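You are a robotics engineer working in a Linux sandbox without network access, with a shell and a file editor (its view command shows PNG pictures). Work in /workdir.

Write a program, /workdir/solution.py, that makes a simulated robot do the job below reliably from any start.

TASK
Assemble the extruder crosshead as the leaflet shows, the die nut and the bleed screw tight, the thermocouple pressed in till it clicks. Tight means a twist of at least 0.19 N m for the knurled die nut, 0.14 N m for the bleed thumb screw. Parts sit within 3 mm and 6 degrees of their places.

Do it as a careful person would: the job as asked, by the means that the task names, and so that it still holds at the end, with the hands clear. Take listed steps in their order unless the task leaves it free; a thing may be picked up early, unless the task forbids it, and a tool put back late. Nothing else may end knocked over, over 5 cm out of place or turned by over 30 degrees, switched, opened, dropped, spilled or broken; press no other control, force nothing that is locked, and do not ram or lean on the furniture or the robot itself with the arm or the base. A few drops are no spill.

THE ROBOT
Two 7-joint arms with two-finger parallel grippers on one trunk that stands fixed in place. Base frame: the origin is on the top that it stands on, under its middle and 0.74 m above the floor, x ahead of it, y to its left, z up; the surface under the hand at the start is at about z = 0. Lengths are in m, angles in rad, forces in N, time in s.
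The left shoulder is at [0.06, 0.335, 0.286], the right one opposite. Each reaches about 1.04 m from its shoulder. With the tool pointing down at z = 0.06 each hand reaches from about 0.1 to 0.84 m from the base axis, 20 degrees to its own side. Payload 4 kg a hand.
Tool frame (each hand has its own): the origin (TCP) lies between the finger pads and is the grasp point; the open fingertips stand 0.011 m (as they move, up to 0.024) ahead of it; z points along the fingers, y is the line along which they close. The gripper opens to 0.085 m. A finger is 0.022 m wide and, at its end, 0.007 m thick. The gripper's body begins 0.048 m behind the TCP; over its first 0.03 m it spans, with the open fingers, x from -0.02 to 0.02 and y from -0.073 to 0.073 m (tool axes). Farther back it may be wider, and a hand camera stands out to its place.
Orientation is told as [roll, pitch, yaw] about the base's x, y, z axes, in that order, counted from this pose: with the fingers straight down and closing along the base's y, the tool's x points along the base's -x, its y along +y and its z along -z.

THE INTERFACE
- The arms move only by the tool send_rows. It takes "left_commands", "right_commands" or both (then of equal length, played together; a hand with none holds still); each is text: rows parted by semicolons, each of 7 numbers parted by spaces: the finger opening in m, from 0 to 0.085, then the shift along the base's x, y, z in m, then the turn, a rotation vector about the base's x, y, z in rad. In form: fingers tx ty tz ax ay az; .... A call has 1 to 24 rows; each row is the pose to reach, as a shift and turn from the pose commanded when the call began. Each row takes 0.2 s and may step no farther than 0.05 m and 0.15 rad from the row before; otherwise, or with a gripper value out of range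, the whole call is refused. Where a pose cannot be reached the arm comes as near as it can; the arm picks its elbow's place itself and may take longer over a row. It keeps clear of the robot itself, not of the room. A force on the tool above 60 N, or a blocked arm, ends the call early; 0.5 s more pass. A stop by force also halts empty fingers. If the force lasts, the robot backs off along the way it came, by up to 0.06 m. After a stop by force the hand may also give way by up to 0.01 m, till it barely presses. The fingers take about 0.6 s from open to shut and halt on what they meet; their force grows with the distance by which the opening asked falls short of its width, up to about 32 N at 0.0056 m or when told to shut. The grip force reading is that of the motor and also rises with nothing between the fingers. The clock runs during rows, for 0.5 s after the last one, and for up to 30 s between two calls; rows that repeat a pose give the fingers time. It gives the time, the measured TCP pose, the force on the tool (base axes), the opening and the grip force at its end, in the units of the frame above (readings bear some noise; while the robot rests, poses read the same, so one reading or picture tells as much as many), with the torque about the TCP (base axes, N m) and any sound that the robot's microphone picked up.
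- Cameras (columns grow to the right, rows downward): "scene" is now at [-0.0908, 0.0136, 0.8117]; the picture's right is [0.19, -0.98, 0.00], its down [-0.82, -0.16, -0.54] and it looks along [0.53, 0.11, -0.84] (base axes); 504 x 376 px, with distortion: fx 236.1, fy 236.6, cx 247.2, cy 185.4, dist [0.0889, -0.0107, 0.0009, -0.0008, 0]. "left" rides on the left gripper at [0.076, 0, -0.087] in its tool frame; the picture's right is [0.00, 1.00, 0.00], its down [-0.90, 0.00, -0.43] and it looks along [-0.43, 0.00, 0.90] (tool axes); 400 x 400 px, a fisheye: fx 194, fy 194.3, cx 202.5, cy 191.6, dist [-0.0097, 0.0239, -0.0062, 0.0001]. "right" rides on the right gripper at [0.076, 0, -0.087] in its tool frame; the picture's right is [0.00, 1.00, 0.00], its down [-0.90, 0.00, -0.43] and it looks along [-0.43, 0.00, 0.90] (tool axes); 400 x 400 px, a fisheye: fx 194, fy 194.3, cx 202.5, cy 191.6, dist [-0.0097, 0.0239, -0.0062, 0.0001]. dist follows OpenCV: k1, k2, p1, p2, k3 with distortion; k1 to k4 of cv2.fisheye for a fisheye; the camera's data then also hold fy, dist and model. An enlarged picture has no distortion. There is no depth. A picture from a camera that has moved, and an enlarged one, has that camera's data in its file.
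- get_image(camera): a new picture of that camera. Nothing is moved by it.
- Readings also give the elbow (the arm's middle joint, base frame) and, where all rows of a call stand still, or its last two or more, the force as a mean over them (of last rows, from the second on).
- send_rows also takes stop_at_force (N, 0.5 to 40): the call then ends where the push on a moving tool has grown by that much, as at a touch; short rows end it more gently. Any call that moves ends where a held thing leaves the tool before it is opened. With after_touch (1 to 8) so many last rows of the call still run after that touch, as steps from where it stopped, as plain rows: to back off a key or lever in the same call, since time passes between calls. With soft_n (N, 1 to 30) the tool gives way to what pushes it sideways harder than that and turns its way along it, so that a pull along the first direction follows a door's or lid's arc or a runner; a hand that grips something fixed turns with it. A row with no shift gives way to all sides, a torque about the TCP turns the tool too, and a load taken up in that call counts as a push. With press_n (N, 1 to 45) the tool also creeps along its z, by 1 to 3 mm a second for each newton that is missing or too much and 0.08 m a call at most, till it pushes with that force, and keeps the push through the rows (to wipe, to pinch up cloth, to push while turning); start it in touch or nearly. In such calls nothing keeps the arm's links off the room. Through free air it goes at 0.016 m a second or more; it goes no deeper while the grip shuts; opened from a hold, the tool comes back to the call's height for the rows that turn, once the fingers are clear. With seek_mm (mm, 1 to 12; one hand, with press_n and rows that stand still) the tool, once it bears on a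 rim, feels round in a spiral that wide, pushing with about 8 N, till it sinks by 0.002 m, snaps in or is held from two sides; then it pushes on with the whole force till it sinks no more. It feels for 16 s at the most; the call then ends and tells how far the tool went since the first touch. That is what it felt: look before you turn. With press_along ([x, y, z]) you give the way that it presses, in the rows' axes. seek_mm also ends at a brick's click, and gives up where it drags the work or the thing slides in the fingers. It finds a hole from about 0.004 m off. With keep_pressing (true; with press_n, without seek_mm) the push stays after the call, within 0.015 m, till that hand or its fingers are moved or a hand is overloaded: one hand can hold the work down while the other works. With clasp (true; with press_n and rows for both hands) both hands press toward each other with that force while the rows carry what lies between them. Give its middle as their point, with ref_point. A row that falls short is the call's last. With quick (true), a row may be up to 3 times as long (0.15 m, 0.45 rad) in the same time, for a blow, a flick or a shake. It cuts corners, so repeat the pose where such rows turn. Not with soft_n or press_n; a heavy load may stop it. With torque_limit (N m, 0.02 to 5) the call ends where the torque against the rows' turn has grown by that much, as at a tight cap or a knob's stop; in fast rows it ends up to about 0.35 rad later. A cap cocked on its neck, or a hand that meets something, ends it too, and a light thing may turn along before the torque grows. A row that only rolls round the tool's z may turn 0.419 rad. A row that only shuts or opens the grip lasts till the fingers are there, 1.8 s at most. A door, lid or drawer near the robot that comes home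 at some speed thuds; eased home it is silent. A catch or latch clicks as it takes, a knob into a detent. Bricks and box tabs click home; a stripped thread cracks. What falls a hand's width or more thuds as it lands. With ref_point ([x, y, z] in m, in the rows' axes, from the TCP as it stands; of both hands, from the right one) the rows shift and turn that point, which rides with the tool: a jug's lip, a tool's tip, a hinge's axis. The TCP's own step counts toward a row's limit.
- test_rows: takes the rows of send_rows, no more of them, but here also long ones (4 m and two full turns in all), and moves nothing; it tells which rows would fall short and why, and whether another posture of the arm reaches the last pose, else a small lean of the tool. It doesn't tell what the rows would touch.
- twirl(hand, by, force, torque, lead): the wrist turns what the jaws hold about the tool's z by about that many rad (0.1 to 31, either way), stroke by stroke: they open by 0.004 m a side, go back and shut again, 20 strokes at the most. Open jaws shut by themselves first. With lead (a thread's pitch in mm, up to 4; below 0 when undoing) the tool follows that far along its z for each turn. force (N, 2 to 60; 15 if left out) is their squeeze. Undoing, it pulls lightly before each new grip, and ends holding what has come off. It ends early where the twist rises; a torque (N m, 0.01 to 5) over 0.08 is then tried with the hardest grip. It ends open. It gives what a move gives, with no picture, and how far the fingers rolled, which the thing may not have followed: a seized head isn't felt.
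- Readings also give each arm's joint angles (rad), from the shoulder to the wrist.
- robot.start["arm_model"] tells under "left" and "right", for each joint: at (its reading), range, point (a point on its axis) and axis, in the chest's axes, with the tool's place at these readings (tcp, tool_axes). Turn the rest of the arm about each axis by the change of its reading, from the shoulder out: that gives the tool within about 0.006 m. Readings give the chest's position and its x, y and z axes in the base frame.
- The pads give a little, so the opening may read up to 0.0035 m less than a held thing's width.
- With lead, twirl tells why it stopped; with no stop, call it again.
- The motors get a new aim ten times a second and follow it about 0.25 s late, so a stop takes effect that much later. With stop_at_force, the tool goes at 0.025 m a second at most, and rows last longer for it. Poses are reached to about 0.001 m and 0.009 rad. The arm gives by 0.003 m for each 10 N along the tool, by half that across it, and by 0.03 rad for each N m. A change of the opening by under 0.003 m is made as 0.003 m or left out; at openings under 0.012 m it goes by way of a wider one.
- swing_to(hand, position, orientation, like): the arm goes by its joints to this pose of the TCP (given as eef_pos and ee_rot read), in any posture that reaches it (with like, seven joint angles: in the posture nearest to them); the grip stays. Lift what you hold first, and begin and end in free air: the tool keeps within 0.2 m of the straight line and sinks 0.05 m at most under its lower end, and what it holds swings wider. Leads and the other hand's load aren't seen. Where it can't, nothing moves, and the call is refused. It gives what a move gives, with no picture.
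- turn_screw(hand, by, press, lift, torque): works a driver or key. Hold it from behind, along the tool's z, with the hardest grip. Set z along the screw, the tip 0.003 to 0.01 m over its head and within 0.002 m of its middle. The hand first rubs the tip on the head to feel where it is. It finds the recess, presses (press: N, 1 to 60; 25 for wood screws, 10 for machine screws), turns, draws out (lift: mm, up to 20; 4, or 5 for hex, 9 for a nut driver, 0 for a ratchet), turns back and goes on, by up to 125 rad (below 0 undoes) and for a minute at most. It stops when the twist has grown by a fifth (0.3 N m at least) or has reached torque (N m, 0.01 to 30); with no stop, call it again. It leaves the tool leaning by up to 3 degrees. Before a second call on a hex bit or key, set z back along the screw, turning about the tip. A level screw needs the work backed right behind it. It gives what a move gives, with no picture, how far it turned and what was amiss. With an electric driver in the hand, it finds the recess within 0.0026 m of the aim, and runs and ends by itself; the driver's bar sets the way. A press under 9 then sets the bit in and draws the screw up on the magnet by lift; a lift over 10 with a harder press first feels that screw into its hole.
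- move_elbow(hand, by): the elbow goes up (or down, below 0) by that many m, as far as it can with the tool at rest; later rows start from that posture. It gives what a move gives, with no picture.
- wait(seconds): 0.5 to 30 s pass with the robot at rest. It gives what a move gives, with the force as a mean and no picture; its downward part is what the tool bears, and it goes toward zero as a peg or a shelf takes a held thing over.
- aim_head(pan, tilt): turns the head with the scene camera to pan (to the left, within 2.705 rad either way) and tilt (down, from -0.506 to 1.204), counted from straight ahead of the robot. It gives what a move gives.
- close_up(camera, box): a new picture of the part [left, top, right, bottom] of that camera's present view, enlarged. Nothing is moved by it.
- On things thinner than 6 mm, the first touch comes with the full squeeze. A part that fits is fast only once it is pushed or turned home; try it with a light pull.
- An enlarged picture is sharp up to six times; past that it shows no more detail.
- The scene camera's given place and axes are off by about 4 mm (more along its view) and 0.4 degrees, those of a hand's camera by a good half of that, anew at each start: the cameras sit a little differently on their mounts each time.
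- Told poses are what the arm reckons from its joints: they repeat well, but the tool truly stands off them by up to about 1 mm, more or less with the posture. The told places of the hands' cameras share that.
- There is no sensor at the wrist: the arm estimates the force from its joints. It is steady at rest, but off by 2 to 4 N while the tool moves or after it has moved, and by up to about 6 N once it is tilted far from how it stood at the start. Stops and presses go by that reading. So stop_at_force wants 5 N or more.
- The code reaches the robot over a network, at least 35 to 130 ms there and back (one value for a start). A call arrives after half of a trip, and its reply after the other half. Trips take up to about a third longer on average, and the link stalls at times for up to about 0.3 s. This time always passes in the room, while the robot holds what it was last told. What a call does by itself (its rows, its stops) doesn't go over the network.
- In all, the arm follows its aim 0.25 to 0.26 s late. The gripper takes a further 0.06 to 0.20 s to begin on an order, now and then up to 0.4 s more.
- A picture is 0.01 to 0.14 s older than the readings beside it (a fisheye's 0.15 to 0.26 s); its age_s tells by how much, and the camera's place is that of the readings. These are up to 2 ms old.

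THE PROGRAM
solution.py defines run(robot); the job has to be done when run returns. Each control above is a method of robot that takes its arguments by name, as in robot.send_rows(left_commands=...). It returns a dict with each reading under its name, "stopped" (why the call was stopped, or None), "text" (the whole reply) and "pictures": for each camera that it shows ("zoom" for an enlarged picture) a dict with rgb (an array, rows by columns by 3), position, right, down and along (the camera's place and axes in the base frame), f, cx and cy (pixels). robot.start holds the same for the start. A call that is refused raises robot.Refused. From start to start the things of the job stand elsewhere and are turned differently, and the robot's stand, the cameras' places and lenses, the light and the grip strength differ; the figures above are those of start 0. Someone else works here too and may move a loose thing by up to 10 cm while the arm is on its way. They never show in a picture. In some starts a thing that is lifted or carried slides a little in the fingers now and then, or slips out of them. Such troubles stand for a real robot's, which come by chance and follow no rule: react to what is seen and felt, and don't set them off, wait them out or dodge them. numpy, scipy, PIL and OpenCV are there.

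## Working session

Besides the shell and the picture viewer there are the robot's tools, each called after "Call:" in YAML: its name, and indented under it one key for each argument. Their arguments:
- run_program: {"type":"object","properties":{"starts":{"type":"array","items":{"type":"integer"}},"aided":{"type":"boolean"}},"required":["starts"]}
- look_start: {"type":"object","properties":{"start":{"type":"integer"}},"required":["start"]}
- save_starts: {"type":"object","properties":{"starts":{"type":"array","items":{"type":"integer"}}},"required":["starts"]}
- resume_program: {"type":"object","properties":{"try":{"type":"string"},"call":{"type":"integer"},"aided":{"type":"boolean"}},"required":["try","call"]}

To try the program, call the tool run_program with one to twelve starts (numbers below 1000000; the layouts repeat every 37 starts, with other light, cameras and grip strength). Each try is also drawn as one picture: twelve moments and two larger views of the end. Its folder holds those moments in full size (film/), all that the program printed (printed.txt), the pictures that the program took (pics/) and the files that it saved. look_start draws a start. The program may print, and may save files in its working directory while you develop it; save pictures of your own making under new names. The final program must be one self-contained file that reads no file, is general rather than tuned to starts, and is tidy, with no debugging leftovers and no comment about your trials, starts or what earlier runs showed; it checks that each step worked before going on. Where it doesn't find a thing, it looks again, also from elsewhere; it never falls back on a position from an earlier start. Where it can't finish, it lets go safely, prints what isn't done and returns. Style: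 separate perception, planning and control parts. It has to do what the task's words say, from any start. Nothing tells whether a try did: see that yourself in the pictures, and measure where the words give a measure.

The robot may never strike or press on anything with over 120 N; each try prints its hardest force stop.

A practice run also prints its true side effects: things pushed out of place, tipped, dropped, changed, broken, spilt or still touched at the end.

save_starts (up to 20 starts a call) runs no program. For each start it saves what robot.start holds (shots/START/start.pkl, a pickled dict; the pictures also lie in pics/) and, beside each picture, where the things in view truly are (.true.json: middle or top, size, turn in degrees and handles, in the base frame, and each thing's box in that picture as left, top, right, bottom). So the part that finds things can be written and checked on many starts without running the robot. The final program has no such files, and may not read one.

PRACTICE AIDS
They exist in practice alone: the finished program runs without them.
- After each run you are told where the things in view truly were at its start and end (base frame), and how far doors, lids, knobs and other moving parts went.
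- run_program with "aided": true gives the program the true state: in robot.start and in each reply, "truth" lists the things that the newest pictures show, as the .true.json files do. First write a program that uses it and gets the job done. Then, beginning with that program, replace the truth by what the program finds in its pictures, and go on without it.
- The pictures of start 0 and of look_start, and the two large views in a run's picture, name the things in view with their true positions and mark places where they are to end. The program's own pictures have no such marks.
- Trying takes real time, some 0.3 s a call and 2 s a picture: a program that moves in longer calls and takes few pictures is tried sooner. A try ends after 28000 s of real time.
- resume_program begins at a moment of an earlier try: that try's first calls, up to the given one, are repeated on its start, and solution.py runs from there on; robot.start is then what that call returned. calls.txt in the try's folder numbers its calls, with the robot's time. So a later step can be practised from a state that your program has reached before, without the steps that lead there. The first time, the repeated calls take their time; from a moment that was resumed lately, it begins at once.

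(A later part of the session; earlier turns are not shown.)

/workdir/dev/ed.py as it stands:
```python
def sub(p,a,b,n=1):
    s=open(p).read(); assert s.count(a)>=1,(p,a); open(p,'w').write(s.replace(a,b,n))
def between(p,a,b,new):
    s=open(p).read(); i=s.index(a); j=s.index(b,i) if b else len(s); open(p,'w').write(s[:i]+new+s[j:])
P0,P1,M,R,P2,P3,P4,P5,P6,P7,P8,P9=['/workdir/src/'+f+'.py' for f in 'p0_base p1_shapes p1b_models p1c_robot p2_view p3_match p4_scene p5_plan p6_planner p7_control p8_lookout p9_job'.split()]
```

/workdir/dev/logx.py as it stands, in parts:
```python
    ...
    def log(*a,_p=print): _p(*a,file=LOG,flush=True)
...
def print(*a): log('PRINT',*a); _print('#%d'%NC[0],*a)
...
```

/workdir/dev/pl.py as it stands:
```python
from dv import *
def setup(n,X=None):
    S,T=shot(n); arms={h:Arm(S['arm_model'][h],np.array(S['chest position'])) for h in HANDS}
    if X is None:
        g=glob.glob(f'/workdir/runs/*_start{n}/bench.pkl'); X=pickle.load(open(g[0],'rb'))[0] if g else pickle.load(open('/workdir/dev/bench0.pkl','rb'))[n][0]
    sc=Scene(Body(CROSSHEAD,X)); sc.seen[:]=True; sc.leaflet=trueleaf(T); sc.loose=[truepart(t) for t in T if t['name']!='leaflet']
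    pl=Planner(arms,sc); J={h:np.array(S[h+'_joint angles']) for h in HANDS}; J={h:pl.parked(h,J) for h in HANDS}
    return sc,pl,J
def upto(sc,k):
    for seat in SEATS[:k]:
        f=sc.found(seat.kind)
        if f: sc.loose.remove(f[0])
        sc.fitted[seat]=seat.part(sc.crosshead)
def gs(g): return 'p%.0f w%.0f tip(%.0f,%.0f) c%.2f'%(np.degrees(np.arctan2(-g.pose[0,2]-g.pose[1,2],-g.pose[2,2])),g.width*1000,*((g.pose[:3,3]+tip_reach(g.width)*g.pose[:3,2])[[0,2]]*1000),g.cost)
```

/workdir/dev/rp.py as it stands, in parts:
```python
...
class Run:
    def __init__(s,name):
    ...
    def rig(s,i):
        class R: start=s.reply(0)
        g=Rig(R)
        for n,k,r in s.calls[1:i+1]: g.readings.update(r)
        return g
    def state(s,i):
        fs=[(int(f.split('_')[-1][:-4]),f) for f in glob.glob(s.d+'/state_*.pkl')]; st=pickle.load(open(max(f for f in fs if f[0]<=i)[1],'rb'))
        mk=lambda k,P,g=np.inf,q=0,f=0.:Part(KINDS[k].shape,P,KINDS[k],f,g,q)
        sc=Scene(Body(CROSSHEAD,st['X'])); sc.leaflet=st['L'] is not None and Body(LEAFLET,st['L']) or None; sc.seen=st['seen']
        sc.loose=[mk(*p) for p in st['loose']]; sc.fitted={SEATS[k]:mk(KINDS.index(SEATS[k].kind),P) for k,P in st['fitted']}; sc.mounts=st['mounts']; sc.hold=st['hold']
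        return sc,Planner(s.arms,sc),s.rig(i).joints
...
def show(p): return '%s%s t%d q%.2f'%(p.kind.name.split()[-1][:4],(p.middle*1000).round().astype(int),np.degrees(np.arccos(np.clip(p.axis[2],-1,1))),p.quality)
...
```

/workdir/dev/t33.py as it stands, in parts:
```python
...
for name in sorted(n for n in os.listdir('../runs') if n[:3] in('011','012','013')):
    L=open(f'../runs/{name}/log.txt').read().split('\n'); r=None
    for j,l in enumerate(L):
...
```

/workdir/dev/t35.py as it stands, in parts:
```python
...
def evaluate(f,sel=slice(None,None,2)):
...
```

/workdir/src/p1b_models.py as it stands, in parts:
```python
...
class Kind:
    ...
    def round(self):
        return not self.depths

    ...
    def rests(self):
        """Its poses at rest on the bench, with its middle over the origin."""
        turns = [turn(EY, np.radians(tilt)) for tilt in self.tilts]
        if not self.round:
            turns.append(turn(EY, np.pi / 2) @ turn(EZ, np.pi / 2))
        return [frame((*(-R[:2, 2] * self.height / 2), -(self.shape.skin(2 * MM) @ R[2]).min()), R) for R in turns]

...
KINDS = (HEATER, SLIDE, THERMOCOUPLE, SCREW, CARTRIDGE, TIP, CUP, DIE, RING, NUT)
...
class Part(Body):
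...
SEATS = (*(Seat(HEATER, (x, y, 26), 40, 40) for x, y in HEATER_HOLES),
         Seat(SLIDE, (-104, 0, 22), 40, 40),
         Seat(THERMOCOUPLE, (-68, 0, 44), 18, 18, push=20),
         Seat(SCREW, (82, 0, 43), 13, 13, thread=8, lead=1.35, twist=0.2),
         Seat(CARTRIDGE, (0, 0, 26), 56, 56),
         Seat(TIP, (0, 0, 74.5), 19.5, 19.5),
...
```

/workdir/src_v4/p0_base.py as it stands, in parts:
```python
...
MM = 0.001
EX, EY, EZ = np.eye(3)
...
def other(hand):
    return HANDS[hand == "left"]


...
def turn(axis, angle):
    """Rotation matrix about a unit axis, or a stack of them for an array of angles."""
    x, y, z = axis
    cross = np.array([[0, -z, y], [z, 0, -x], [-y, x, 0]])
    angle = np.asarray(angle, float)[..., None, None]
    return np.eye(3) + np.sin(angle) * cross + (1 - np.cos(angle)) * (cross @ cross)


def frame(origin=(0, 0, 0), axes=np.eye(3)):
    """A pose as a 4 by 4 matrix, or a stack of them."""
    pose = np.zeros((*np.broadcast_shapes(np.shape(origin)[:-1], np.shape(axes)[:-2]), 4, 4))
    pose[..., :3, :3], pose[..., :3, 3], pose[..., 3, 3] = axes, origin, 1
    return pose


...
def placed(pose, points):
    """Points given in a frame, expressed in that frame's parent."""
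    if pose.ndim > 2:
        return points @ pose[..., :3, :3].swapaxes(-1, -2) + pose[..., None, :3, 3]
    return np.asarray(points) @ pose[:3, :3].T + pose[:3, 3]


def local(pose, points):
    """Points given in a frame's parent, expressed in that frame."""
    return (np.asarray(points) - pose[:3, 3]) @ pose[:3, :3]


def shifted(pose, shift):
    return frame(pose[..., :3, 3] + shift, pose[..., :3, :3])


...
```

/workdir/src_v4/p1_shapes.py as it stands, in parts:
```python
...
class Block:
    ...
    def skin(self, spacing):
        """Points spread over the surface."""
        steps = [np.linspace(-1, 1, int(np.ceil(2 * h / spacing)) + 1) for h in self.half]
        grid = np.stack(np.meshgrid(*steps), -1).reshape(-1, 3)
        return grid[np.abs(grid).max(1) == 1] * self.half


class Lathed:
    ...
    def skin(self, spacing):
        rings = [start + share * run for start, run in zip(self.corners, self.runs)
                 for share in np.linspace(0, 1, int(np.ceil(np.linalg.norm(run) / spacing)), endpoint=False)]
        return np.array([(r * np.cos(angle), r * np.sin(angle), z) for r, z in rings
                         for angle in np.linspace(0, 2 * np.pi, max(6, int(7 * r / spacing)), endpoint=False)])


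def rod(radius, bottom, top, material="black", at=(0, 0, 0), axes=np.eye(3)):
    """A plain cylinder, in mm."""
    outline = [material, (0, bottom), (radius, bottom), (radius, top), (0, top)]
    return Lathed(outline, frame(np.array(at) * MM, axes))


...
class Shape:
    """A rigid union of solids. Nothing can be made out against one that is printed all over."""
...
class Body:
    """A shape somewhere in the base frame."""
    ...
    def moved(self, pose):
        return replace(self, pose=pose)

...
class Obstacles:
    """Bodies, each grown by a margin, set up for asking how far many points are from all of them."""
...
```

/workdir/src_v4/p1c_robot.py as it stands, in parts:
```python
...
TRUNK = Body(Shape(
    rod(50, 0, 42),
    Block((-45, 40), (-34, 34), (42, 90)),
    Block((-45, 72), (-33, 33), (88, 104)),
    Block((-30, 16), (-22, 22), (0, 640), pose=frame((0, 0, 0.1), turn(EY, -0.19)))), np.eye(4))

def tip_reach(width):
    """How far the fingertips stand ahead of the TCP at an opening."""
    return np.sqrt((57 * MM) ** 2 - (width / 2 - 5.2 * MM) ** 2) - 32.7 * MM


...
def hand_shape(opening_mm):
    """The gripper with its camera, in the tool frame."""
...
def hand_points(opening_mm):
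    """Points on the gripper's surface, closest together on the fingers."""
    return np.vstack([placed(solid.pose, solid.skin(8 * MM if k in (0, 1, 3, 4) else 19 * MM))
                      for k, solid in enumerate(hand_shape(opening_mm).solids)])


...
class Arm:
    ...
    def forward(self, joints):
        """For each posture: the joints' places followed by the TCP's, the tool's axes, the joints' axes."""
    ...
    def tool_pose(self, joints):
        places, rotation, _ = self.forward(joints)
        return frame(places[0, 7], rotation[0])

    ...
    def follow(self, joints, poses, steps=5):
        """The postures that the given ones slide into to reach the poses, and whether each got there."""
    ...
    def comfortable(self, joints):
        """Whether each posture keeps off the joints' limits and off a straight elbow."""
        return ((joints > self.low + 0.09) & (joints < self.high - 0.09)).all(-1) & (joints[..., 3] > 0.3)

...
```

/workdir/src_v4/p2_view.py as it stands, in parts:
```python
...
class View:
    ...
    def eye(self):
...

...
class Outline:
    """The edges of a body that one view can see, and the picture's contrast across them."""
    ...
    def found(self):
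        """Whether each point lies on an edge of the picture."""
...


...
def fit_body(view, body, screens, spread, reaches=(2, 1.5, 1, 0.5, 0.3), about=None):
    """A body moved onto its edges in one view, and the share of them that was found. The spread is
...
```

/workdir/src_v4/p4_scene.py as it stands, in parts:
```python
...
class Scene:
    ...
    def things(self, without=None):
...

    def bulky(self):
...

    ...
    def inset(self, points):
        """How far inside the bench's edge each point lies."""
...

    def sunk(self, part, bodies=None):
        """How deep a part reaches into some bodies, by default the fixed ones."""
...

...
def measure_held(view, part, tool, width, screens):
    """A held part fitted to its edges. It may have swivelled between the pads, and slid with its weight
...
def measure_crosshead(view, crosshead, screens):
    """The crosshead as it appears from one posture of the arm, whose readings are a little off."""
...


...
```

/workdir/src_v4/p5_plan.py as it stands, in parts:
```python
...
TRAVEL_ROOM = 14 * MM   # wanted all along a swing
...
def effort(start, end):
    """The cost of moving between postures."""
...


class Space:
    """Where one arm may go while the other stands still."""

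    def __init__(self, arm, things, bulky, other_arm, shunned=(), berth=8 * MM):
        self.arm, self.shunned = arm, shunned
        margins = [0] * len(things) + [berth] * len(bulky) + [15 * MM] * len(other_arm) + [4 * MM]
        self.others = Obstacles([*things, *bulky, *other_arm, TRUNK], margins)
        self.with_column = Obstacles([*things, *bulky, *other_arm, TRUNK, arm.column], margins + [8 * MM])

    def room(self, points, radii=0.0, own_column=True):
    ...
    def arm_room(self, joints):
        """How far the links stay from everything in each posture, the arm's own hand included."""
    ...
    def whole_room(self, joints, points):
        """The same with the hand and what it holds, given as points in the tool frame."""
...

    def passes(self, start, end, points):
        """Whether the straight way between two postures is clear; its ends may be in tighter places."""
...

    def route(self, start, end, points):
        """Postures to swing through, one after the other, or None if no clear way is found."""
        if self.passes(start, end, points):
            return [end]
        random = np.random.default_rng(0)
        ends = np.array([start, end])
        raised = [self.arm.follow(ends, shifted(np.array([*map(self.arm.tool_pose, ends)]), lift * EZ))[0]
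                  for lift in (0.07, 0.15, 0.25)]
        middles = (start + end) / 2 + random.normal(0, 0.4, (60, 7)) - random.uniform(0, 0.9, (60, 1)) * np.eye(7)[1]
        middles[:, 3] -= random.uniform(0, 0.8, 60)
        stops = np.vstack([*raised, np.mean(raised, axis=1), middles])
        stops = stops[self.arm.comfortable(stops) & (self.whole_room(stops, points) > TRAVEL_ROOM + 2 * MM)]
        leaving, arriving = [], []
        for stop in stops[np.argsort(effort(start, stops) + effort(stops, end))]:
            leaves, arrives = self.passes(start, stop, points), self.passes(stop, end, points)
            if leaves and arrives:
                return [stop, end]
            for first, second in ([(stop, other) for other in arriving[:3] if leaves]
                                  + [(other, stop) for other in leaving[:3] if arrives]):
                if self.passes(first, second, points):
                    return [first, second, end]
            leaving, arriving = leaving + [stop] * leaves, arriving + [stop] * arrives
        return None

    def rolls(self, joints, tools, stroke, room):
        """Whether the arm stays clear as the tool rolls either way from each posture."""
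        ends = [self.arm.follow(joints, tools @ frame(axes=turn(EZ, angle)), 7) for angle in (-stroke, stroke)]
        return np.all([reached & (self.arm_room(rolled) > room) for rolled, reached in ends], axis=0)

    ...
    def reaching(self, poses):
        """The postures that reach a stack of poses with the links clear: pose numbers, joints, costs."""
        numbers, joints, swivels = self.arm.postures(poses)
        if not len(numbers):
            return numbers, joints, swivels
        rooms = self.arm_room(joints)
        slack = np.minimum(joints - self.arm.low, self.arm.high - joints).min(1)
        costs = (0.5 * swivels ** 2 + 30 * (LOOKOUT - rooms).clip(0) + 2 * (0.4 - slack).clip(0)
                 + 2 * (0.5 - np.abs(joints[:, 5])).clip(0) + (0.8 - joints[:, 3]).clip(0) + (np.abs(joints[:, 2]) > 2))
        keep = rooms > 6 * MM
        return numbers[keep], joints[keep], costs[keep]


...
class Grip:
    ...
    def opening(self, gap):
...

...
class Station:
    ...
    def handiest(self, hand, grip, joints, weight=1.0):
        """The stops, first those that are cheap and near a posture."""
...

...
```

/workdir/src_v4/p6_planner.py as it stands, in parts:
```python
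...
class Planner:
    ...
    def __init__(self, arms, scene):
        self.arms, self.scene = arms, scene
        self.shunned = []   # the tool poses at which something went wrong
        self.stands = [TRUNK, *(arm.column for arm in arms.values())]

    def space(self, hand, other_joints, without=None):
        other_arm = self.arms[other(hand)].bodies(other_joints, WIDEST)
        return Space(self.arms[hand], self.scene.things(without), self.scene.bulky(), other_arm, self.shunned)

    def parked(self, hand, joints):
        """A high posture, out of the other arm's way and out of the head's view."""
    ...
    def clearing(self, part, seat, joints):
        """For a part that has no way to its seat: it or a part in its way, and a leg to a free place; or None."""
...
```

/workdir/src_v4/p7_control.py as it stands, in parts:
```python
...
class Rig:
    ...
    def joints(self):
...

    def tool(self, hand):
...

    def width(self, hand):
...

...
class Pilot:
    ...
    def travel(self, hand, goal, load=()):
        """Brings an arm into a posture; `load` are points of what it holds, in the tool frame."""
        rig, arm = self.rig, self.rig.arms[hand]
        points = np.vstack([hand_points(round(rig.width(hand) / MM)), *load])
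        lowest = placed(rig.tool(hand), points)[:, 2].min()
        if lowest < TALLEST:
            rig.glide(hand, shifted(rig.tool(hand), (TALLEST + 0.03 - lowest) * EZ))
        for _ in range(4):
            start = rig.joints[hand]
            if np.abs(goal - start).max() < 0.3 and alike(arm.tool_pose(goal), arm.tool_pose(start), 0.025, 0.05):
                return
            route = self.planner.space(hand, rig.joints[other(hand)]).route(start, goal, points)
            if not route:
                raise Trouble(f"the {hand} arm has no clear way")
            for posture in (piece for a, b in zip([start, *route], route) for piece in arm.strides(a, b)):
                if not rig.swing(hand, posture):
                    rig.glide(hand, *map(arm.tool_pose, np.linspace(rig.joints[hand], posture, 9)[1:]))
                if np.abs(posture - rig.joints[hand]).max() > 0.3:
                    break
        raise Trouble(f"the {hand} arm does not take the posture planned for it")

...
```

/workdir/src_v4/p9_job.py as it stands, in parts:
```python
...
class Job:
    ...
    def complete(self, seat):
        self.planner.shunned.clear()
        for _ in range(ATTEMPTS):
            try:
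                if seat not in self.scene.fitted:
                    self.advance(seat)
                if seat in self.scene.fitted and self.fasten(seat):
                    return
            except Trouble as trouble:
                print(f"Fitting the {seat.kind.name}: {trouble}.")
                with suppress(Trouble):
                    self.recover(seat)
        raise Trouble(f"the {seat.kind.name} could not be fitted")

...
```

```bash
cd /workdir/dev; export OMP_NUM_THREADS=1 OPENBLAS_NUM_THREADS=1; nproc; cat > t36.py <<'E'
from t35 import *
from functools import partial
import contextlib,io
for kw in eval(sys.argv[1]):
    b=io.StringIO()
    with contextlib.redirect_stdout(b): evaluate(partial(held2,**kw),slice(1,None,2))
    print(kw); print('\n'.join(l for l in b.getvalue().split('\n') if l[:1] in('0','1','2')))
E
python3 t36.py "[dict(),dict(lam=.01),dict(lam=.02),dict(gain=.2)]" > /tmp/a.txt & python3 t36.py "[dict(sp=1),dict(sp=.5),dict(sp=4),dict(lam=.01,gain=.07,sp=1)]" > /tmp/b.txt; wait; cat /tmp/a.txt /tmp/b.txt
```

```text
1
{}
0 lat med 0.43 >1.5: 5 >3: 2 | along med 0.19 >3: 1 | sup<.25 0  ang>2 0 of 139
1 lat med 0.76 >1.5: 21 >3: 2 | along med 0.75 >3: 10 | sup<.25 0  ang>2 0 of 139
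2 lat med 0.65 >1.5: 13 >3: 1 | along med 0.65 >3: 9 | sup<.25 0  ang>2 0 of 139
{'lam': 0.01}
0 lat med 0.43 >1.5: 5 >3: 2 | along med 0.19 >3: 1 | sup<.25 0  ang>2 0 of 139
1 lat med 0.79 >1.5: 18 >3: 4 | along med 0.75 >3: 10 | sup<.25 0  ang>2 0 of 139
2 lat med 0.65 >1.5: 13 >3: 2 | along med 0.55 >3: 10 | sup<.25 0  ang>2 0 of 139
{'lam': 0.02}
0 lat med 0.43 >1.5: 5 >3: 3 | along med 0.19 >3: 1 | sup<.25 0  ang>2 0 of 139
1 lat med 0.86 >1.5: 18 >3: 6 | along med 0.76 >3: 12 | sup<.25 0  ang>2 0 of 139
2 lat med 0.73 >1.5: 17 >3: 2 | along med 0.60 >3: 14 | sup<.25 0  ang>2 0 of 139
{'gain': 0.2}
0 lat med 0.42 >1.5: 5 >3: 3 | along med 0.18 >3: 1 | sup<.25 0  ang>2 0 of 139
1 lat med 0.87 >1.5: 30 >3: 8 | along med 0.93 >3: 18 | sup<.25 0  ang>2 0 of 139
2 lat med 0.65 >1.5: 14 >3: 2 | along med 0.65 >3: 11 | sup<.25 0  ang>2 0 of 139
{'sp': 1}
0 lat med 0.43 >1.5: 5 >3: 2 | along med 0.19 >3: 1 | sup<.25 0  ang>2 0 of 139
1 lat med 0.84 >1.5: 20 >3: 2 | along med 0.88 >3: 10 | sup<.25 0  ang>2 0 of 139
2 lat med 0.68 >1.5: 15 >3: 1 | along med 0.67 >3: 8 | sup<.25 0  ang>2 0 of 139
{'sp': 0.5}
0 lat med 0.42 >1.5: 5 >3: 2 | along med 0.19 >3: 0 | sup<.25 0  ang>2 0 of 139
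1 lat med 0.84 >1.5: 23 >3: 2 | along med 0.92 >3: 10 | sup<.25 0  ang>2 0 of 139
2 lat med 0.71 >1.5: 15 >3: 1 | along med 0.70 >3: 8 | sup<.25 0  ang>2 0 of 139
{'sp': 4}
0 lat med 0.43 >1.5: 6 >3: 1 | along med 0.19 >3: 1 | sup<.25 0  ang>2 0 of 139
1 lat med 0.78 >1.5: 19 >3: 2 | along med 0.71 >3: 11 | sup<.25 0  ang>2 0 of 139
2 lat med 0.66 >1.5: 12 >3: 1 | along med 0.63 >3: 6 | sup<.25 0  ang>2 0 of 139
{'lam': 0.01, 'gain': 0.07, 'sp': 1}
0 lat med 0.42 >1.5: 3 >3: 0 | along med 0.20 >3: 2 | sup<.25 0  ang>2 0 of 139
1 lat med 0.80 >1.5: 21 >3: 2 | along med 0.78 >3: 9 | sup<.25 0  ang>2 0 of 139
2 lat med 0.70 >1.5: 18 >3: 2 | along med 0.57 >3: 7 | sup<.25 0  ang>2 0 of 139
```

```bash
cd /workdir/dev; export OMP_NUM_THREADS=1 OPENBLAS_NUM_THREADS=1; python3 - <<'E'
from ed import *
between(P4,'def measure_held(','def measure_crosshead(','''def measure_held(view, part, tool, width, screens):
    """A held part fitted to its edges, and the share of them that was found. It counts as having slid
    between the pads only if that fits clearly better. Edges next to the pads are too dark to use."""
    screens = [*screens, Body(hand_shape(round(width / MM) - 4), tool)]
    slides = np.array(list(product(np.arange(-14, 14, 0.7) * MM, repeat=2))) @ tool[:3, [0, 2]].T
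    agreement = Outline(view, part, screens, 0).agreement(shifted(part.pose, slides), 0.6 * MM)
    slide = slides[(agreement - 6 * agreement.max() * np.linalg.norm(slides, axis=1)).argmax()]
    kept, slid = (fit_body(view, guess, screens, (play, 0.7 * MM, play, 0.008, 0.004, 0.008),
                           about=frame(part.middle, tool[:3, :3]))
                  for guess, play in ((part, 0.5 * MM), (part.moved(shifted(part.pose, slide)), 3 * MM)))
    return slid if slid[1] > kept[1] + 0.1 else kept


''')
E
cat > t37.py <<'E'
from rp import *
for name,i,k in (('013_start13',106,3),('013_start14',114,2),('013_start18',138,5),('013_start29',151,5)):
    r=Run(name); sc,pl,J=r.state(i); seat=[s for s in SEATS if s not in sc.fitted][0]
    if name!='013_start14' and name!='013_start29' or 1:
        L=open(r.d+'/log.txt').read(); 
    import re
    m=re.findall(r'leg \S+ \w+\[\s*(-?\d+)\s+(-?\d+)\s+(-?\d+)\]',L)[-1]; c=np.array(m,float)/1000
    part=min(sc.loose,key=lambda p:np.linalg.norm(p.middle-c))
    seat=[s for s in SEATS if s.kind is part.kind][-1]
    for s in SEATS[:SEATS.index(seat)]: sc.fitted.setdefault(s,s.part(sc.crosshead))
    sc.fitted.pop(seat,None)
    leg=pl.leg(part,seat,J); h=leg.hand; sp=pl.space(h,J[other(h)]); pts=hand_points(85 if 0 else round(r.rig(i).width(h)/MM))
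    a,b=J[h],leg.pick.joints
    print(name,h,show(part),'start',a.round(2),'goal',b.round(2),'hover',leg.pick.hover[:3,3].round(3),leg.pick.hover[:3,2].round(2))
    print('  rooms',sp.whole_room(np.array([a,b]),pts).round(4),sp.arm_room(np.array([a,b])).round(4))
    print('  line',(sp.whole_room(np.linspace(a,b,25),pts)*1000).round().astype(int))
    t=time.process_time(); print('  route',sp.route(a,b,pts) is not None,time.process_time()-t)
    pickle.dump((name,i,h,a,b),open(f'/tmp/route_{name}.pkl','wb'))
E
python3 t37.py
```

```text
013_start13 left heat[-16 403   8] t87 q1.98 start [ 0.49  0.59 -0.01  1.5   0.    1.05 -0.5 ] goal [ 2.66  0.97 -0.94  2.11  0.34  1.2  -0.84] hover [-0.074  0.399  0.102] [ 0.74  0.05 -0.67]
  rooms [0.025  0.0084] [0.025 0.025]
  line [ 25  25  25  25  24  14   6  -1  -8 -20 -28 -25 -23 -42 -60 -62 -45 -55 -45 -32  -8  -5   0   4   8]
  route False 0.36411947899999997
013_start14 right heat[ 36 155  33] t0 q2.36 start [-0.71 -0.3  -0.    1.3  -0.01  1.5  -2.48] goal [ 1.44  0.65 -0.57  1.53  0.62  1.21 -2.21] hover [0.032 0.155 0.173] [ 0.26 -0.   -0.97]
  rooms [0.025 0.013] [0.025 0.013]
  line [25 25 25 25 25 25 25 25 25 25 25 25 25 25 25 25 25 25 25 25 25 25  3 -5 13]
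  route False 0.29347701000000015
013_start18 left ther[ 90 198   8] t92 q1.19 start [ 0.51  0.45 -0.72  1.95  0.43  1.14  0.13] goal [2.61 0.64 0.54 2.27 0.13 1.04 0.48] hover [0.063 0.183 0.127] [ 0.64  0.37 -0.67]
  rooms [0.025  0.0109] [0.025  0.0109]
  line [ 25  25  25  25  25  25  25  25  25  25  22  13  -2 -11 -26 -43 -60 -76 -83 -68 -54 -38 -22  -5  11]
  route False 0.22227111700000002
013_start29 right ther[204 101   8] t92 q1.30 start [-0.69 -0.3   0.01  1.3   0.    1.5  -1.29] goal [-2.24 -1.04  1.82  1.94  1.41  1.68  0.49] hover [0.177 0.099 0.13 ] [ 0.54  0.04 -0.84]
  rooms [0.025  0.0166] [0.025  0.0166]
  line [ 25  25  25  25  25  25  25  25  25  25  25  25  25  25  25  22   2 -22 -44 -70 -55 -37 -19  -3  17]
  route False 0.21055712500000023
```

```bash
cd /workdir/dev; cat pl.py; cat t8.py; sed -n 1,60p t25.py
```

```text
from dv import *
def setup(n,X=None):
    S,T=shot(n); arms={h:Arm(S['arm_model'][h],np.array(S['chest position'])) for h in HANDS}
    if X is None:
        g=glob.glob(f'/workdir/runs/*_start{n}/bench.pkl'); X=pickle.load(open(g[0],'rb'))[0] if g else pickle.load(open('/workdir/dev/bench0.pkl','rb'))[n][0]
    sc=Scene(Body(CROSSHEAD,X)); sc.seen[:]=True; sc.leaflet=trueleaf(T); sc.loose=[truepart(t) for t in T if t['name']!='leaflet']
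    pl=Planner(arms,sc); J={h:np.array(S[h+'_joint angles']) for h in HANDS}; J={h:pl.parked(h,J) for h in HANDS}
    return sc,pl,J
def upto(sc,k):
    for seat in SEATS[:k]:
        f=sc.found(seat.kind)
        if f: sc.loose.remove(f[0])
        sc.fitted[seat]=seat.part(sc.crosshead)
def gs(g): return 'p%.0f w%.0f tip(%.0f,%.0f) c%.2f'%(np.degrees(np.arctan2(-g.pose[0,2]-g.pose[1,2],-g.pose[2,2])),g.width*1000,*((g.pose[:3,3]+tip_reach(g.width)*g.pose[:3,2])[[0,2]]*1000),g.cost)
from pl import *
for n in map(int,sys.argv[1:]):
    sc,pl,J=setup(n); out=[]; t0=time.time()
    for seat in SEATS:
        s=''
        for _ in range(4):
            t=time.time(); leg=None
            for p in sorted(sc.found(seat.kind),key=lambda p:level_distance(p.middle,sc.crosshead.middle)):
                leg=pl.leg(p,seat,J)
                if leg: break
            if not leg: s+='NONE(%.0fs sunk%.1f)'%(time.time()-t,sc.sunk(p)*1000); break
            pit=np.degrees(np.arccos(np.clip(-leg.grip.pose[2,2],-1,1)))
            s+='%s%s%.1f'%(leg.hand[0],'[p%.0f]'%pit if pit>1 else '',leg.cost)+('(%.0fs)'%(time.time()-t) if time.time()-t>2 else '')
            sc.loose.remove(p); J[leg.hand]=leg.target.handiest(leg.hand,leg.grip,leg.pick.joints)[0].joints; J[other(leg.hand)]=pl.parked(other(leg.hand),J)
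            if leg.target.enclosed: break
            sc.loose.append(leg.target.part); s+='>'
        sc.fitted[seat]=seat.part(sc.crosshead)
        if seat.twist or seat.push:
            try: h,st=pl.from_above(sc.fitted[seat],(turning_grip if seat.twist else pushing_grip)(seat.kind),STROKE*(seat.twist>0),J); s+='+%s%.1f'%(h[0],st.cost)
            except Trouble: s+='+NONE'
        out.append(seat.kind.name.split()[-1][:3]+':'+s)
    print(n,'%.0fs'%(time.time()-t0),' '.join(out),flush=True)
from rp import *
# random cramped placements: is there a way?
from collections import Counter
rng=np.random.default_rng(int(sys.argv[1])); C=Counter()
def ls(l): return l and '%s %s %s lean %.0f cost %.1f'%(l.hand[0],gs(l.grip),'ROUGH' if l.grip.rough else '',np.degrees(np.arccos(min(1,-l.pick.tool[2,2]))),l.cost)
for it in range(int(sys.argv[2])):
    n=int(rng.integers(37)); sc,pl,J=setup(n); k=int(rng.integers(len(SEATS))); upto(sc,k); seat=SEATS[k]; f=sc.found(seat.kind)
    if not f: continue
    old=f[0]; sc.loose.remove(old); rests=seat.kind.rests(); mode=sys.argv[3]
    for _ in range(3000):
        rest=rests[rng.integers(len(rests))]; at=old.middle*(1,1,0)+np.r_[rng.uniform(-.1,.1,2),0]
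        if mode=='near': at=placed(sc.crosshead.pose,(rng.uniform(-.43,.16),rng.uniform(-.11,.11),0))
        p=Part(seat.kind.shape,frame(at,turn(EZ,rng.uniform(0,6.3)))@rest,seat.kind,quality=1.)
        g=-sc.sunk(p,sc.things()+sc.bulky()+pl.stands)
        if g>0.0003 and sc.inset(at)>0.04 and (mode!='near' or g<0.008): break
    sc.loose.append(p); t=time.process_time(); leg=pl.leg(p,seat,J); res='leg'
    if not leg:
        c=pl.clearing(p,seat,J); res='none' if not c else 'self' if c[0] is p else 'other'
        print(n,res,show(p),'X',(local(sc.crosshead.pose,p.middle)*1000).round(),(p.axis@sc.crosshead.pose[:3,:3]).round(1),'gap %.0f'%(g*1000),c and ls(c[1]),'%.1fs'%(time.process_time()-t),flush=True)
    C[res]+=1
print(C)
```

```bash
cd /workdir/dev; export OMP_NUM_THREADS=1 OPENBLAS_NUM_THREADS=1; cat > t38.py <<'E'
"""collect route problems"""
from rp import *
rng=np.random.default_rng(0); P=[]
def add(n,k,p,h,a,b,pts): P.append((n,k,p and (KINDS.index(p.kind),p.pose),h,a,b,pts))
t0=time.time()
while time.time()-t0<500:
    n=int(rng.integers(37)); sc,pl,J=setup(n); k=int(rng.integers(len(SEATS))); upto(sc,k); seat=SEATS[k]; f=sc.found(seat.kind)
    if not f: continue
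    old=f[0]; sc.loose.remove(old); rests=seat.kind.rests()
    for _ in range(3000):
        rest=rests[0 if rng.random()<.5 else rng.integers(len(rests))]; at=np.r_[rng.uniform(-.1,.3),rng.uniform(-.55,.55),0]
        if rng.random()<.25: at=placed(sc.crosshead.pose,(rng.uniform(-.55,.55),rng.uniform(.05,.4),0))
        p=Part(seat.kind.shape,frame(at,turn(EZ,rng.uniform(0,6.3)))@rest,seat.kind,quality=1.)
        if -sc.sunk(p,sc.things()+sc.bulky()+pl.stands)>.008 and sc.inset(at)>0.04: break
    sc.loose.append(p); leg=pl.leg(p,seat,J)
    if not leg: continue
    h=leg.hand; add(n,k,p,h,J[h],leg.pick.joints,(85,None))
    st=leg.target.handiest(h,leg.grip,leg.pick.joints)[0]; add(n,k,None,h,leg.pick.joints,st.joints,(round(leg.grip.width/MM),local(leg.grip.pose,p.kind.shape.skin(6*MM))))
pickle.dump(P,open('routes.pkl','wb')); print(len(P))
E
python3 t38.py
```

```text
612
```

```bash
cd /workdir/dev; export OMP_NUM_THREADS=1 OPENBLAS_NUM_THREADS=1; cat > t39.py <<'E'
from rp import *
P=pickle.load(open('routes.pkl','rb'))
def probs(sel):
    for n,k,p,h,a,b,(w,load) in P[sel]:
        sc,pl,J=setup(n); upto(sc,k)
        if p: sc.loose.append(Part(KINDS[p[0]].shape,p[1],KINDS[p[0]]))
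        yield (n,k,h),pl.space(h,J[other(h)]),a,b,np.vstack([hand_points(w)]+([] if load is None else [load]))
def steps(self, joints, points, random):
    shifts = random.normal(0, 0.05, (12, 3)) + random.uniform(0, 0.25, (12, 1)) * EZ
    lifted = self.arm.follow(joints + random.normal(0, 0.15, (12, 7)), shifted(self.arm.tool_pose(joints), shifts), 3)[0]
    stirred = joints + random.normal(0, 0.3, (24, 7)) + random.uniform(0, 0.8, (24, 1)) * (UPR - joints) * (0, 1, 0, 1, 0, 0, 0)
    found = np.vstack([joints, lifted, stirred]); rooms = self.whole_room(found, points)
    return found[self.arm.comfortable(found) & (rooms > min(rooms[0] + MM, TRAVEL_ROOM + 2 * MM))]
UPR=np.array([0,0,0,1.,0,0,0])
def route2(self, start, end, points):
    if self.passes(start, end, points): return [end]
    random, trees = np.random.default_rng(0), ([[start]], [[end]])
    for side in (1, 0) * ROUNDS:
        growing, ahead = trees[side], trees[1 - side]
        way = growing[int(len(growing) * random.uniform() ** 0.5)]
        tips = np.array([w[-1] for w in ahead])
        stops = steps(self, way[-1], points, random)
        costs = effort(way[-1], stops)*A + effort(stops[:, None], tips).min(1) - B*self.arm.forward(stops)[0][:,7,2].clip(0,.6) + random.uniform(0,.2,len(stops))
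        stop = next((stop for stop in stops[np.argsort(costs)[:4]] if self.passes(way[-1], stop, points)), None)
        if stop is not None:
            growing.append([*way, stop])
            for k in np.argsort(effort(stop, tips))[:3]:
                if self.passes(stop, tips[k], points):
                    path = [*growing[-1], *ahead[k][::-1]][::1 - 2 * side]
                    out=[]; i=0
                    while i<len(path)-1:
                        i=next(j for j in range(len(path)-1,i,-1) if j==i+1 or self.passes(path[i],path[j],points)); out.append(path[i])
                    return out
def evaluate(f,PR):
    R=[]
    for key,sp,a,b,pts in PR:
        t=time.process_time(); r=f(sp,a,b,pts); t=time.process_time()-t
        R.append((t,np.inf if r is None else sum(np.abs(y-x).max()*3.2+.7 for x,y in zip([a,*r],r)),r and len(r) or 0))
    R=np.array(R); ok=np.isfinite(R[:,1]); print('fail',(~ok).sum(),'of',len(R),'cpu mean %.2f max %.1f'%(R[:,0].mean(),R[:,0].max()),'time mean %.1f max %.1f'%(R[ok,1].mean(),R[ok,1].max()),'stops max',R[:,2].max(),flush=True); return R
ROUNDS=100;A=.5;B=1
if __name__=='__main__':
    PR=[p for p in probs(slice(None)) if not p[1].passes(*p[2:])]; print(len(PR))
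    R0=evaluate(Space.route,PR)
    for A,B in ((.5,1),(1,1),(.5,2.5)):
        R=evaluate(route2,PR); ok=np.isfinite(R0[:,1])&np.isfinite(R[:,1]); print(A,B,R0[ok,1].mean(),R[ok,1].mean())
E
timeout 560 python3 t39.py
```

```text
239
fail 79 of 239 cpu mean 0.19 max 1.2 time mean 7.0 max 16.6 stops max 3.0
fail 24 of 239 cpu mean 0.62 max 6.7 time mean 8.8 max 18.6 stops max 6.0
0.5 1 7.019291548178339 7.9859249071526275
fail 36 of 239 cpu mean 0.85 max 8.9 time mean 8.1 max 18.1 stops max 5.0
```

```bash
cd /workdir/dev; export OMP_NUM_THREADS=1 OPENBLAS_NUM_THREADS=1; cat > t40.py <<'E'
import t39
from t39 import *
t=time.time(); PR=[(i,p) for i,p in enumerate(probs(slice(None))) if not p[1].passes(*p[2:])]; print(time.time()-t)
hard=[]
for i,(key,sp,a,b,pts) in PR:
    if sp.route(a,b,pts) is None:
        hard.append(i)
        if route2(sp,a,b,pts) is None:
            print(i,key,'a',a.round(1),'b',b.round(1),'rooms',(sp.whole_room(np.array([a,b]),pts)*1000).round(),'tool',sp.arm.tool_pose(b if i%2==0 else a)[:3,3].round(2),flush=True)
pickle.dump(([i for i,_ in PR],hard),open('routes_idx.pkl','wb'))
E
timeout 560 python3 t40.py
```

```text
5.738109350204468
8 (32, 2, 'right') a [-0.  -0.3  0.   1.3  0.   1.5  2.3] b [ 1.2  0.8 -1.   1.6  0.7  1.2  2.2] rooms [25. 15.] tool [-0.06  0.14  0.17]
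92 (10, 10, 'left') a [-0.7 -0.3  0.   1.3  0.   1.5 -2.6] b [ 1.6  1.2 -1.1  1.  -1.6 -1.7 -2. ] rooms [25. 15.] tool [-0.05 -0.33  0.14]
93 (10, 10, 'left') a [ 1.6  1.2 -1.1  1.  -1.6 -1.7 -2. ] b [ 1.1  0.6 -0.6  1.7 -2.4 -1.4 -2.5] rooms [10. 25.] tool [-0.05 -0.33  0.14]
146 (21, 8, 'left') a [-0.7 -0.3  0.   1.3  0.   1.5  2.3] b [ 1.5  0.9 -0.9  1.5  1.3  1.3  1. ] rooms [25. 20.] tool [-0.01 -0.25  0.14]
147 (21, 8, 'left') a [ 1.5  0.9 -0.9  1.5  1.3  1.3  1. ] b [ 0.8  0.7 -0.5  1.7  0.7  1.3  0.4] rooms [17. 25.] tool [-0.01 -0.25  0.14]
160 (28, 3, 'right') a [-0.7 -0.3  0.   1.3  0.   1.5  2.4] b [ 1.5  1.  -0.9  1.3  1.3  1.2  1.6] rooms [25.  9.] tool [-0.09  0.33  0.17]
161 (28, 3, 'right') a [ 1.5  1.  -0.9  1.3  1.3  1.2  1.6] b [ 1.3  0.4 -0.   2.   0.4  1.2  0.5] rooms [21. 25.] tool [-0.09  0.33  0.17]
180 (10, 10, 'right') a [-0.7 -0.3  0.   1.3  0.   1.5  2.4] b [ 1.5  0.7 -0.5  1.5  0.7  1.1  1.2] rooms [25. 10.] tool [0.01 0.2  0.13]
237 (3, 9, 'left') a [ 1.5  1.  -0.9  1.3  0.9  1.4 -2.3] b [ 0.9  0.1 -0.   2.2  0.1  1.  -2.8] rooms [25. 25.] tool [-0.07 -0.21  0.14]
239 (1, 4, 'left') a [ 0.6  0.3 -1.2  2.2  0.4  0.8 -0.7] b [ 0.1  0.3 -0.   2.   0.   0.8 -0.9] rooms [10. 25.] tool [0.04 0.07 0.17]
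297 (1, 9, 'left') a [ 1.3  0.9 -1.   1.7 -1.8 -1.2 -2. ] b [ 0.8  0.4 -0.   2.  -2.7 -1.1 -2.5] rooms [ 6. 25.] tool [ 0.02 -0.24  0.14]
360 (9, 5, 'left') a [-0.7 -0.3  0.   1.3  0.   1.5  2.4] b [ 1.6  1.  -0.9  1.2  1.2  1.5  1. ] rooms [25. 18.] tool [-0.04 -0.27  0.16]
361 (9, 5, 'left') a [ 1.6  1.  -0.9  1.2  1.2  1.5  1. ] b [ 1.1  0.9 -0.4  1.2  0.5  1.7  0.3] rooms [17. 25.] tool [-0.04 -0.27  0.16]
442 (0, 6, 'left') a [-0.7 -0.3  0.   1.3  0.   1.5  2.6] b [ 1.5  0.9  0.1  1.7 -1.  -0.6  0.5] rooms [25.  7.] tool [ 0.28 -0.37  0.14]
482 (6, 4, 'left') a [-0.7 -0.3  0.   1.3  0.   1.5 -2.6] b [ 1.6  1.1 -0.8  1.1  0.5  1.7 -0.5] rooms [25. 15.] tool [-0.1  -0.1   0.13]
483 (6, 4, 'left') a [ 1.6  1.1 -0.8  1.1  0.5  1.7 -0.5] b [ 1.3  1.1  0.4  1.1  0.2  1.9 -2.5] rooms [15. 25.] tool [-0.1  -0.1   0.13]
505 (14, 10, 'left') a [ 1.5  0.7 -0.5  1.6  0.3  1.2 -0.3] b [ 1.1  0.6  0.   1.5 -0.1  1.3 -0.2] rooms [21. 25.] tool [-0.04 -0.08  0.13]
556 (35, 2, 'right') a [-0.7 -0.3  0.   1.3  0.   1.5  2.4] b [ 1.5  0.9 -0.9  1.3  1.3  1.3  1.3] rooms [25.  8.] tool [-0.05  0.3   0.17]
557 (35, 2, 'right') a [ 1.5  0.9 -0.9  1.3  1.3  1.3  1.3] b [ 1.3  0.7 -0.   1.5  0.   1.5  0. ] rooms [12. 25.] tool [-0.05  0.3   0.17]
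568 (16, 4, 'right') a [-0.7 -0.3  0.   1.3  0.   1.5  2.3] b [ 1.6  1.  -0.9  1.1  1.   1.4  1.4] rooms [25. 22.] tool [-0.08  0.28  0.17]
569 (16, 4, 'right') a [ 1.6  1.  -0.9  1.1  1.   1.4  1.4] b [ 0.4  0.3 -1.   2.2  0.7  0.8  1.3] rooms [22. 25.] tool [-0.08  0.28  0.17]
609 (35, 3, 'left') a [ 1.5  0.7 -0.5  1.5  0.2  1.3 -0.7] b [ 1.   0.5  0.   1.7 -0.1  1.2 -0.2] rooms [11. 25.] tool [-0.08 -0.08  0.17]
610 (29, 11, 'left') a [-0.7 -0.3  0.   1.3  0.   1.5  2.6] b [ 1.3  1.  -1.3  1.6  1.3  1.4  1.4] rooms [25. 25.] tool [-0.07 -0.2   0.13]
611 (29, 11, 'left') a [ 1.3  1.  -1.3  1.6  1.3  1.4  1.4] b [ 0.8  0.8 -0.5  1.3  0.5  1.4  0.3] rooms [25. 25.] tool [-0.07 -0.2   0.13]
```

```bash
cd /workdir/dev; export OMP_NUM_THREADS=1 OPENBLAS_NUM_THREADS=1; cat > t41.py <<'E'
import t39
from t39 import *
allp=list(probs(slice(None))); idx,hard=pickle.load(open('routes_idx.pkl','rb'))
for name in ('013_start13','013_start14','013_start18','013_start29'):
    _,i,h,a,b=pickle.load(open(f'/tmp/route_{name}.pkl','rb')); r=Run(name); sc,pl,J=r.state(i); hard.append(len(allp)); allp.append((name,pl.space(h,J[other(h)]),a,b,hand_points(48)))
def steps(self, joints, points, random):
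    sizes = random.uniform(0.15, 1, (48, 1))
    stirs = sizes * (random.normal(0, 0.3, (48, 7)) + random.uniform(0, 1, (48, 1)) * (UPR - joints) * (0, 1, 0, 1, 0, 0, 0))
    shifts = sizes[:20] * (random.normal(0, 0.08, (20, 3)) + 0.22 * EZ)
    lifted = self.arm.follow(joints + 0.5 * stirs[:20], shifted(self.arm.tool_pose(joints), shifts), 3)[0]
    found = np.vstack([joints, lifted, joints + stirs[20:]]); rooms = self.whole_room(found, points)
    return found[self.arm.comfortable(found) & (rooms > min(rooms[0] + MM, TRAVEL_ROOM + 2 * MM))]
t39.steps=steps
if __name__=='__main__':
  for t39.A,t39.B in ((0,1),(-.5,2),(0,3)):
    R=evaluate(route2,[allp[i] for i in hard]); print(R[-4:].round(1).tolist())
E
timeout 570 python3 t41.py
```

```text
fail 18 of 83 cpu mean 1.47 max 6.5 time mean 11.0 max 18.2 stops max 6.0
[[0.2, 14.4, 4.0], [0.1, 9.7, 3.0], [0.3, 16.3, 4.0], [0.1, 12.9, 3.0]]
fail 17 of 83 cpu mean 1.39 max 6.9 time mean 11.4 max 19.6 stops max 7.0
[[0.1, 18.2, 3.0], [0.1, 9.3, 3.0], [0.2, 18.8, 5.0], [0.1, 14.8, 3.0]]
fail 20 of 83 cpu mean 1.67 max 7.8 time mean 11.7 max 21.3 stops max 6.0
[[0.2, 16.8, 4.0], [0.1, 10.1, 3.0], [0.5, 19.0, 6.0], [0.1, 12.9, 3.0]]
```

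```bash
cd /workdir/dev; export OMP_NUM_THREADS=1 OPENBLAS_NUM_THREADS=1; python3 - <<'E'
from ed import *
between(P5,'    def route(self','    def rolls(self','''    def steps(self, joints, points, random):
        """Random postures near a given one, mostly higher, that have more room or room enough."""
        sizes = random.uniform(0.15, 1, (48, 1))
        raising = random.uniform(0, 1, (48, 1)) * (0, -joints[1], 0, 1 - joints[3], 0, 0, 0)
        stirs = sizes * (raising + random.normal(0, 0.3, (48, 7)))
        lifts = sizes[:20] * (0.22 * EZ + random.normal(0, 0.08, (20, 3)))
        lifted = self.arm.follow(joints + 0.5 * stirs[:20], shifted(self.arm.tool_pose(joints), lifts), 3)[0]
        found = np.vstack([joints, lifted, joints + stirs[20:]])
        rooms = self.whole_room(found, points)
        return found[self.arm.comfortable(found) & (rooms > min(rooms[0] + MM, TRAVEL_ROOM + 2 * MM))]

    def route(self, start, end, points):
        """Postures to swing through, one after the other, or None if no clear way is found.
        Clear ways branch out from both ends until two of them meet."""
        if self.passes(start, end, points):
            return [end]
        random, trees = np.random.default_rng(len(self.dead_ends)), ([[start]], [[end]])
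        for side in (1, 0) * 120:
            growing, opposite = trees[side], trees[1 - side]
            way, tips = growing[int(len(growing) * random.uniform() ** 0.5)], np.array([way[-1] for way in opposite])
            steps = self.steps(way[-1], points, random)
            heights = self.arm.forward(steps)[0][:, 7, 2]
            costs = effort(steps[:, None], tips).min(1) - heights.clip(0, 0.6) + random.uniform(0, 0.2, len(steps))
            for step in islice((step for step in steps[costs.argsort()[:4]] if self.passes(way[-1], step, points)), 1):
                growing.append([*way, step])
                for k in effort(step, tips).argsort()[:3]:
                    if self.passes(step, tips[k], points):
                        return self.shortened([*way, step, *opposite[k][::-1]][::1 - 2 * side], points)
        return None

    def shortened(self, way, points):
        """The postures of a way after its first, less those that it can do without."""
        if len(way) < 2:
            return []
        farthest = next((k for k in range(len(way) - 1, 1, -1) if self.passes(way[0], way[k], points)), 1)
        return [way[farthest], *self.shortened(way[farthest:], points)]

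''')
sub(P5,'''    def __init__(self, arm, things, bulky, other_arm, shunned=(), berth=8 * MM):
        self.arm, self.shunned = arm, shunned
        margins = [0] * len(things) + [berth] * len(bulky) + [15 * MM] * len(other_arm) + [4 * MM]
        self.others = Obstacles([*things, *bulky, *other_arm, TRUNK], margins)
        self.with_column = Obstacles([*things, *bulky, *other_arm, TRUNK, arm.column], margins + [8 * MM])
''','''    def __init__(self, arm, things, bulky, other_arm, shunned=(), dead_ends=(), berth=8 * MM):
        self.arm, self.shunned, self.dead_ends = arm, shunned, dead_ends
        bodies = [*things, *bulky, *other_arm, TRUNK, HEAD]
        margins = [0] * len(things) + [berth] * len(bulky) + [15 * MM] * len(other_arm) + [4 * MM] * 2
        self.others = Obstacles(bodies, margins)
        self.with_column = Obstacles([*bodies, arm.column], margins + [8 * MM])
''')
sub(P5,'''(0.8 - joints[:, 3]).clip(0) + (np.abs(joints[:, 2]) > 2))
''','''(0.8 - joints[:, 3]).clip(0) + (np.abs(joints[:, 2]) > 2)
                 + 4 * sum(np.abs(joints - posture)[:, :4].max(1) < 0.4 for posture in self.dead_ends))
''')
sub(R,'''

def tip_reach(''','''HEAD = Body(Shape(rod(75, 720, 900, at=(-115, 0, 0))), np.eye(4))


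def tip_reach(''')
sub(P6,'''        self.shunned = []   # the tool poses at which something went wrong
''','''        self.shunned = []                   # the tool poses at which something went wrong
        self.dead_ends = defaultdict(list)  # for each hand, the postures to which no way was found
''')
sub(P6,'''        return Space(self.arms[hand], self.scene.things(without), self.scene.bulky(), other_arm, self.shunned)
''','''        return Space(self.arms[hand], self.scene.things(without), self.scene.bulky(), other_arm,
                     self.shunned, self.dead_ends[hand])
''')
sub(P7,'''            if not route:
''','''            if not route:
                self.planner.dead_ends[hand].append(goal)
''')
sub(P9,'''        self.planner.shunned.clear()
''','''        self.planner.shunned.clear()
        self.planner.dead_ends.clear()
''')
E
cat > t42.py <<'E'
from rp import *
P=pickle.load(open('routes.pkl','rb'))
for i in (8,92,146,160,180,236,238,296,360,442,482,504,556,568,608,610):
    n,k,p,*_=P[i]; sc,pl,J=setup(n); upto(sc,k); seat=SEATS[k]; f=sc.found(seat.kind); sc.loose.remove(f[0]) if f else 0
    p=Part(KINDS[p[0]].shape,p[1],KINDS[p[0]]); sc.loose.append(p); t=time.process_time(); s=''
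    for a in range(8):
        leg=pl.leg(p,seat,J) or (c:=pl.clearing(p,seat,J)) and c[1]
        if not leg: s+=' noleg'; break
        h=leg.hand; s+=' %s%.1f'%(h[0],leg.cost)
        if not pl.space(h,J[other(h)]).route(J[h],leg.pick.joints,hand_points(85)): pl.dead_ends[h].append(leg.pick.joints); s+='x'; continue
        st=leg.target.handiest(h,leg.grip,leg.pick.joints)[0]
        s+=' OK' if pl.space(h,J[other(h)],p).route(leg.pick.joints,st.joints,np.vstack([hand_points(leg.grip.opening(0)),local(leg.grip.pose,p.kind.shape.skin(6*MM))])) else ' NOBACK'
        break
    print(i,show(p),s,'%.0fs'%(time.process_time()-t),flush=True)
E
timeout 570 python3 t42.py
```

```text
8 heat[-58 142  33] t0 q0.00  r1.9 OK 7s
92 die[ -39 -331    9] t0 q0.00  l6.1x r6.2 OK 9s
146 tip[  -4 -252   20] t0 q0.00  l3.5 OK 6s
160 heat[-82 340  33] t0 q0.00  r3.7x r3.9 OK 14s
180 die[ 18 199   9] t0 q0.00  r4.3 OK 1s
236 cup[ -65 -214   17] t0 q0.00  l2.8 NOBACK 10s
238 slid[39 69 37] t0 q0.00  l3.6x l3.6x l3.6x l3.6x l3.6x l3.6x l3.6x l3.6x 29s
296 cup[  30 -243   17] t0 q0.00  l3.4 OK 8s
360 ther[ -28 -270   26] t0 q0.00  l2.7 NOBACK 11s
442 scre[ 287 -382   16] t0 q0.00  l4.8x l4.8x l5.5x l6.3x l7.9x l8.8x l10.3x l11.9x 38s
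482 slid[-98 -76  20] t90 q0.00  l4.1x l5.3x l5.8x l6.3x l8.1x l9.3x l9.8x l10.3x 53s
504 die[-37 -80   9] t0 q0.00  l4.4 OK 2s
556 heat[-48 304  33] t0 q0.00  r3.9x r4.0x l4.1 OK 18s
568 slid[-57 298  37] t0 q0.00  r3.4 NOBACK 12s
608 heat[-78 -80  33] t0 q0.00  l2.5 OK 3s
610 ring[ -67 -208   18] t90 q0.00  l3.5 NOBACK 10s
```

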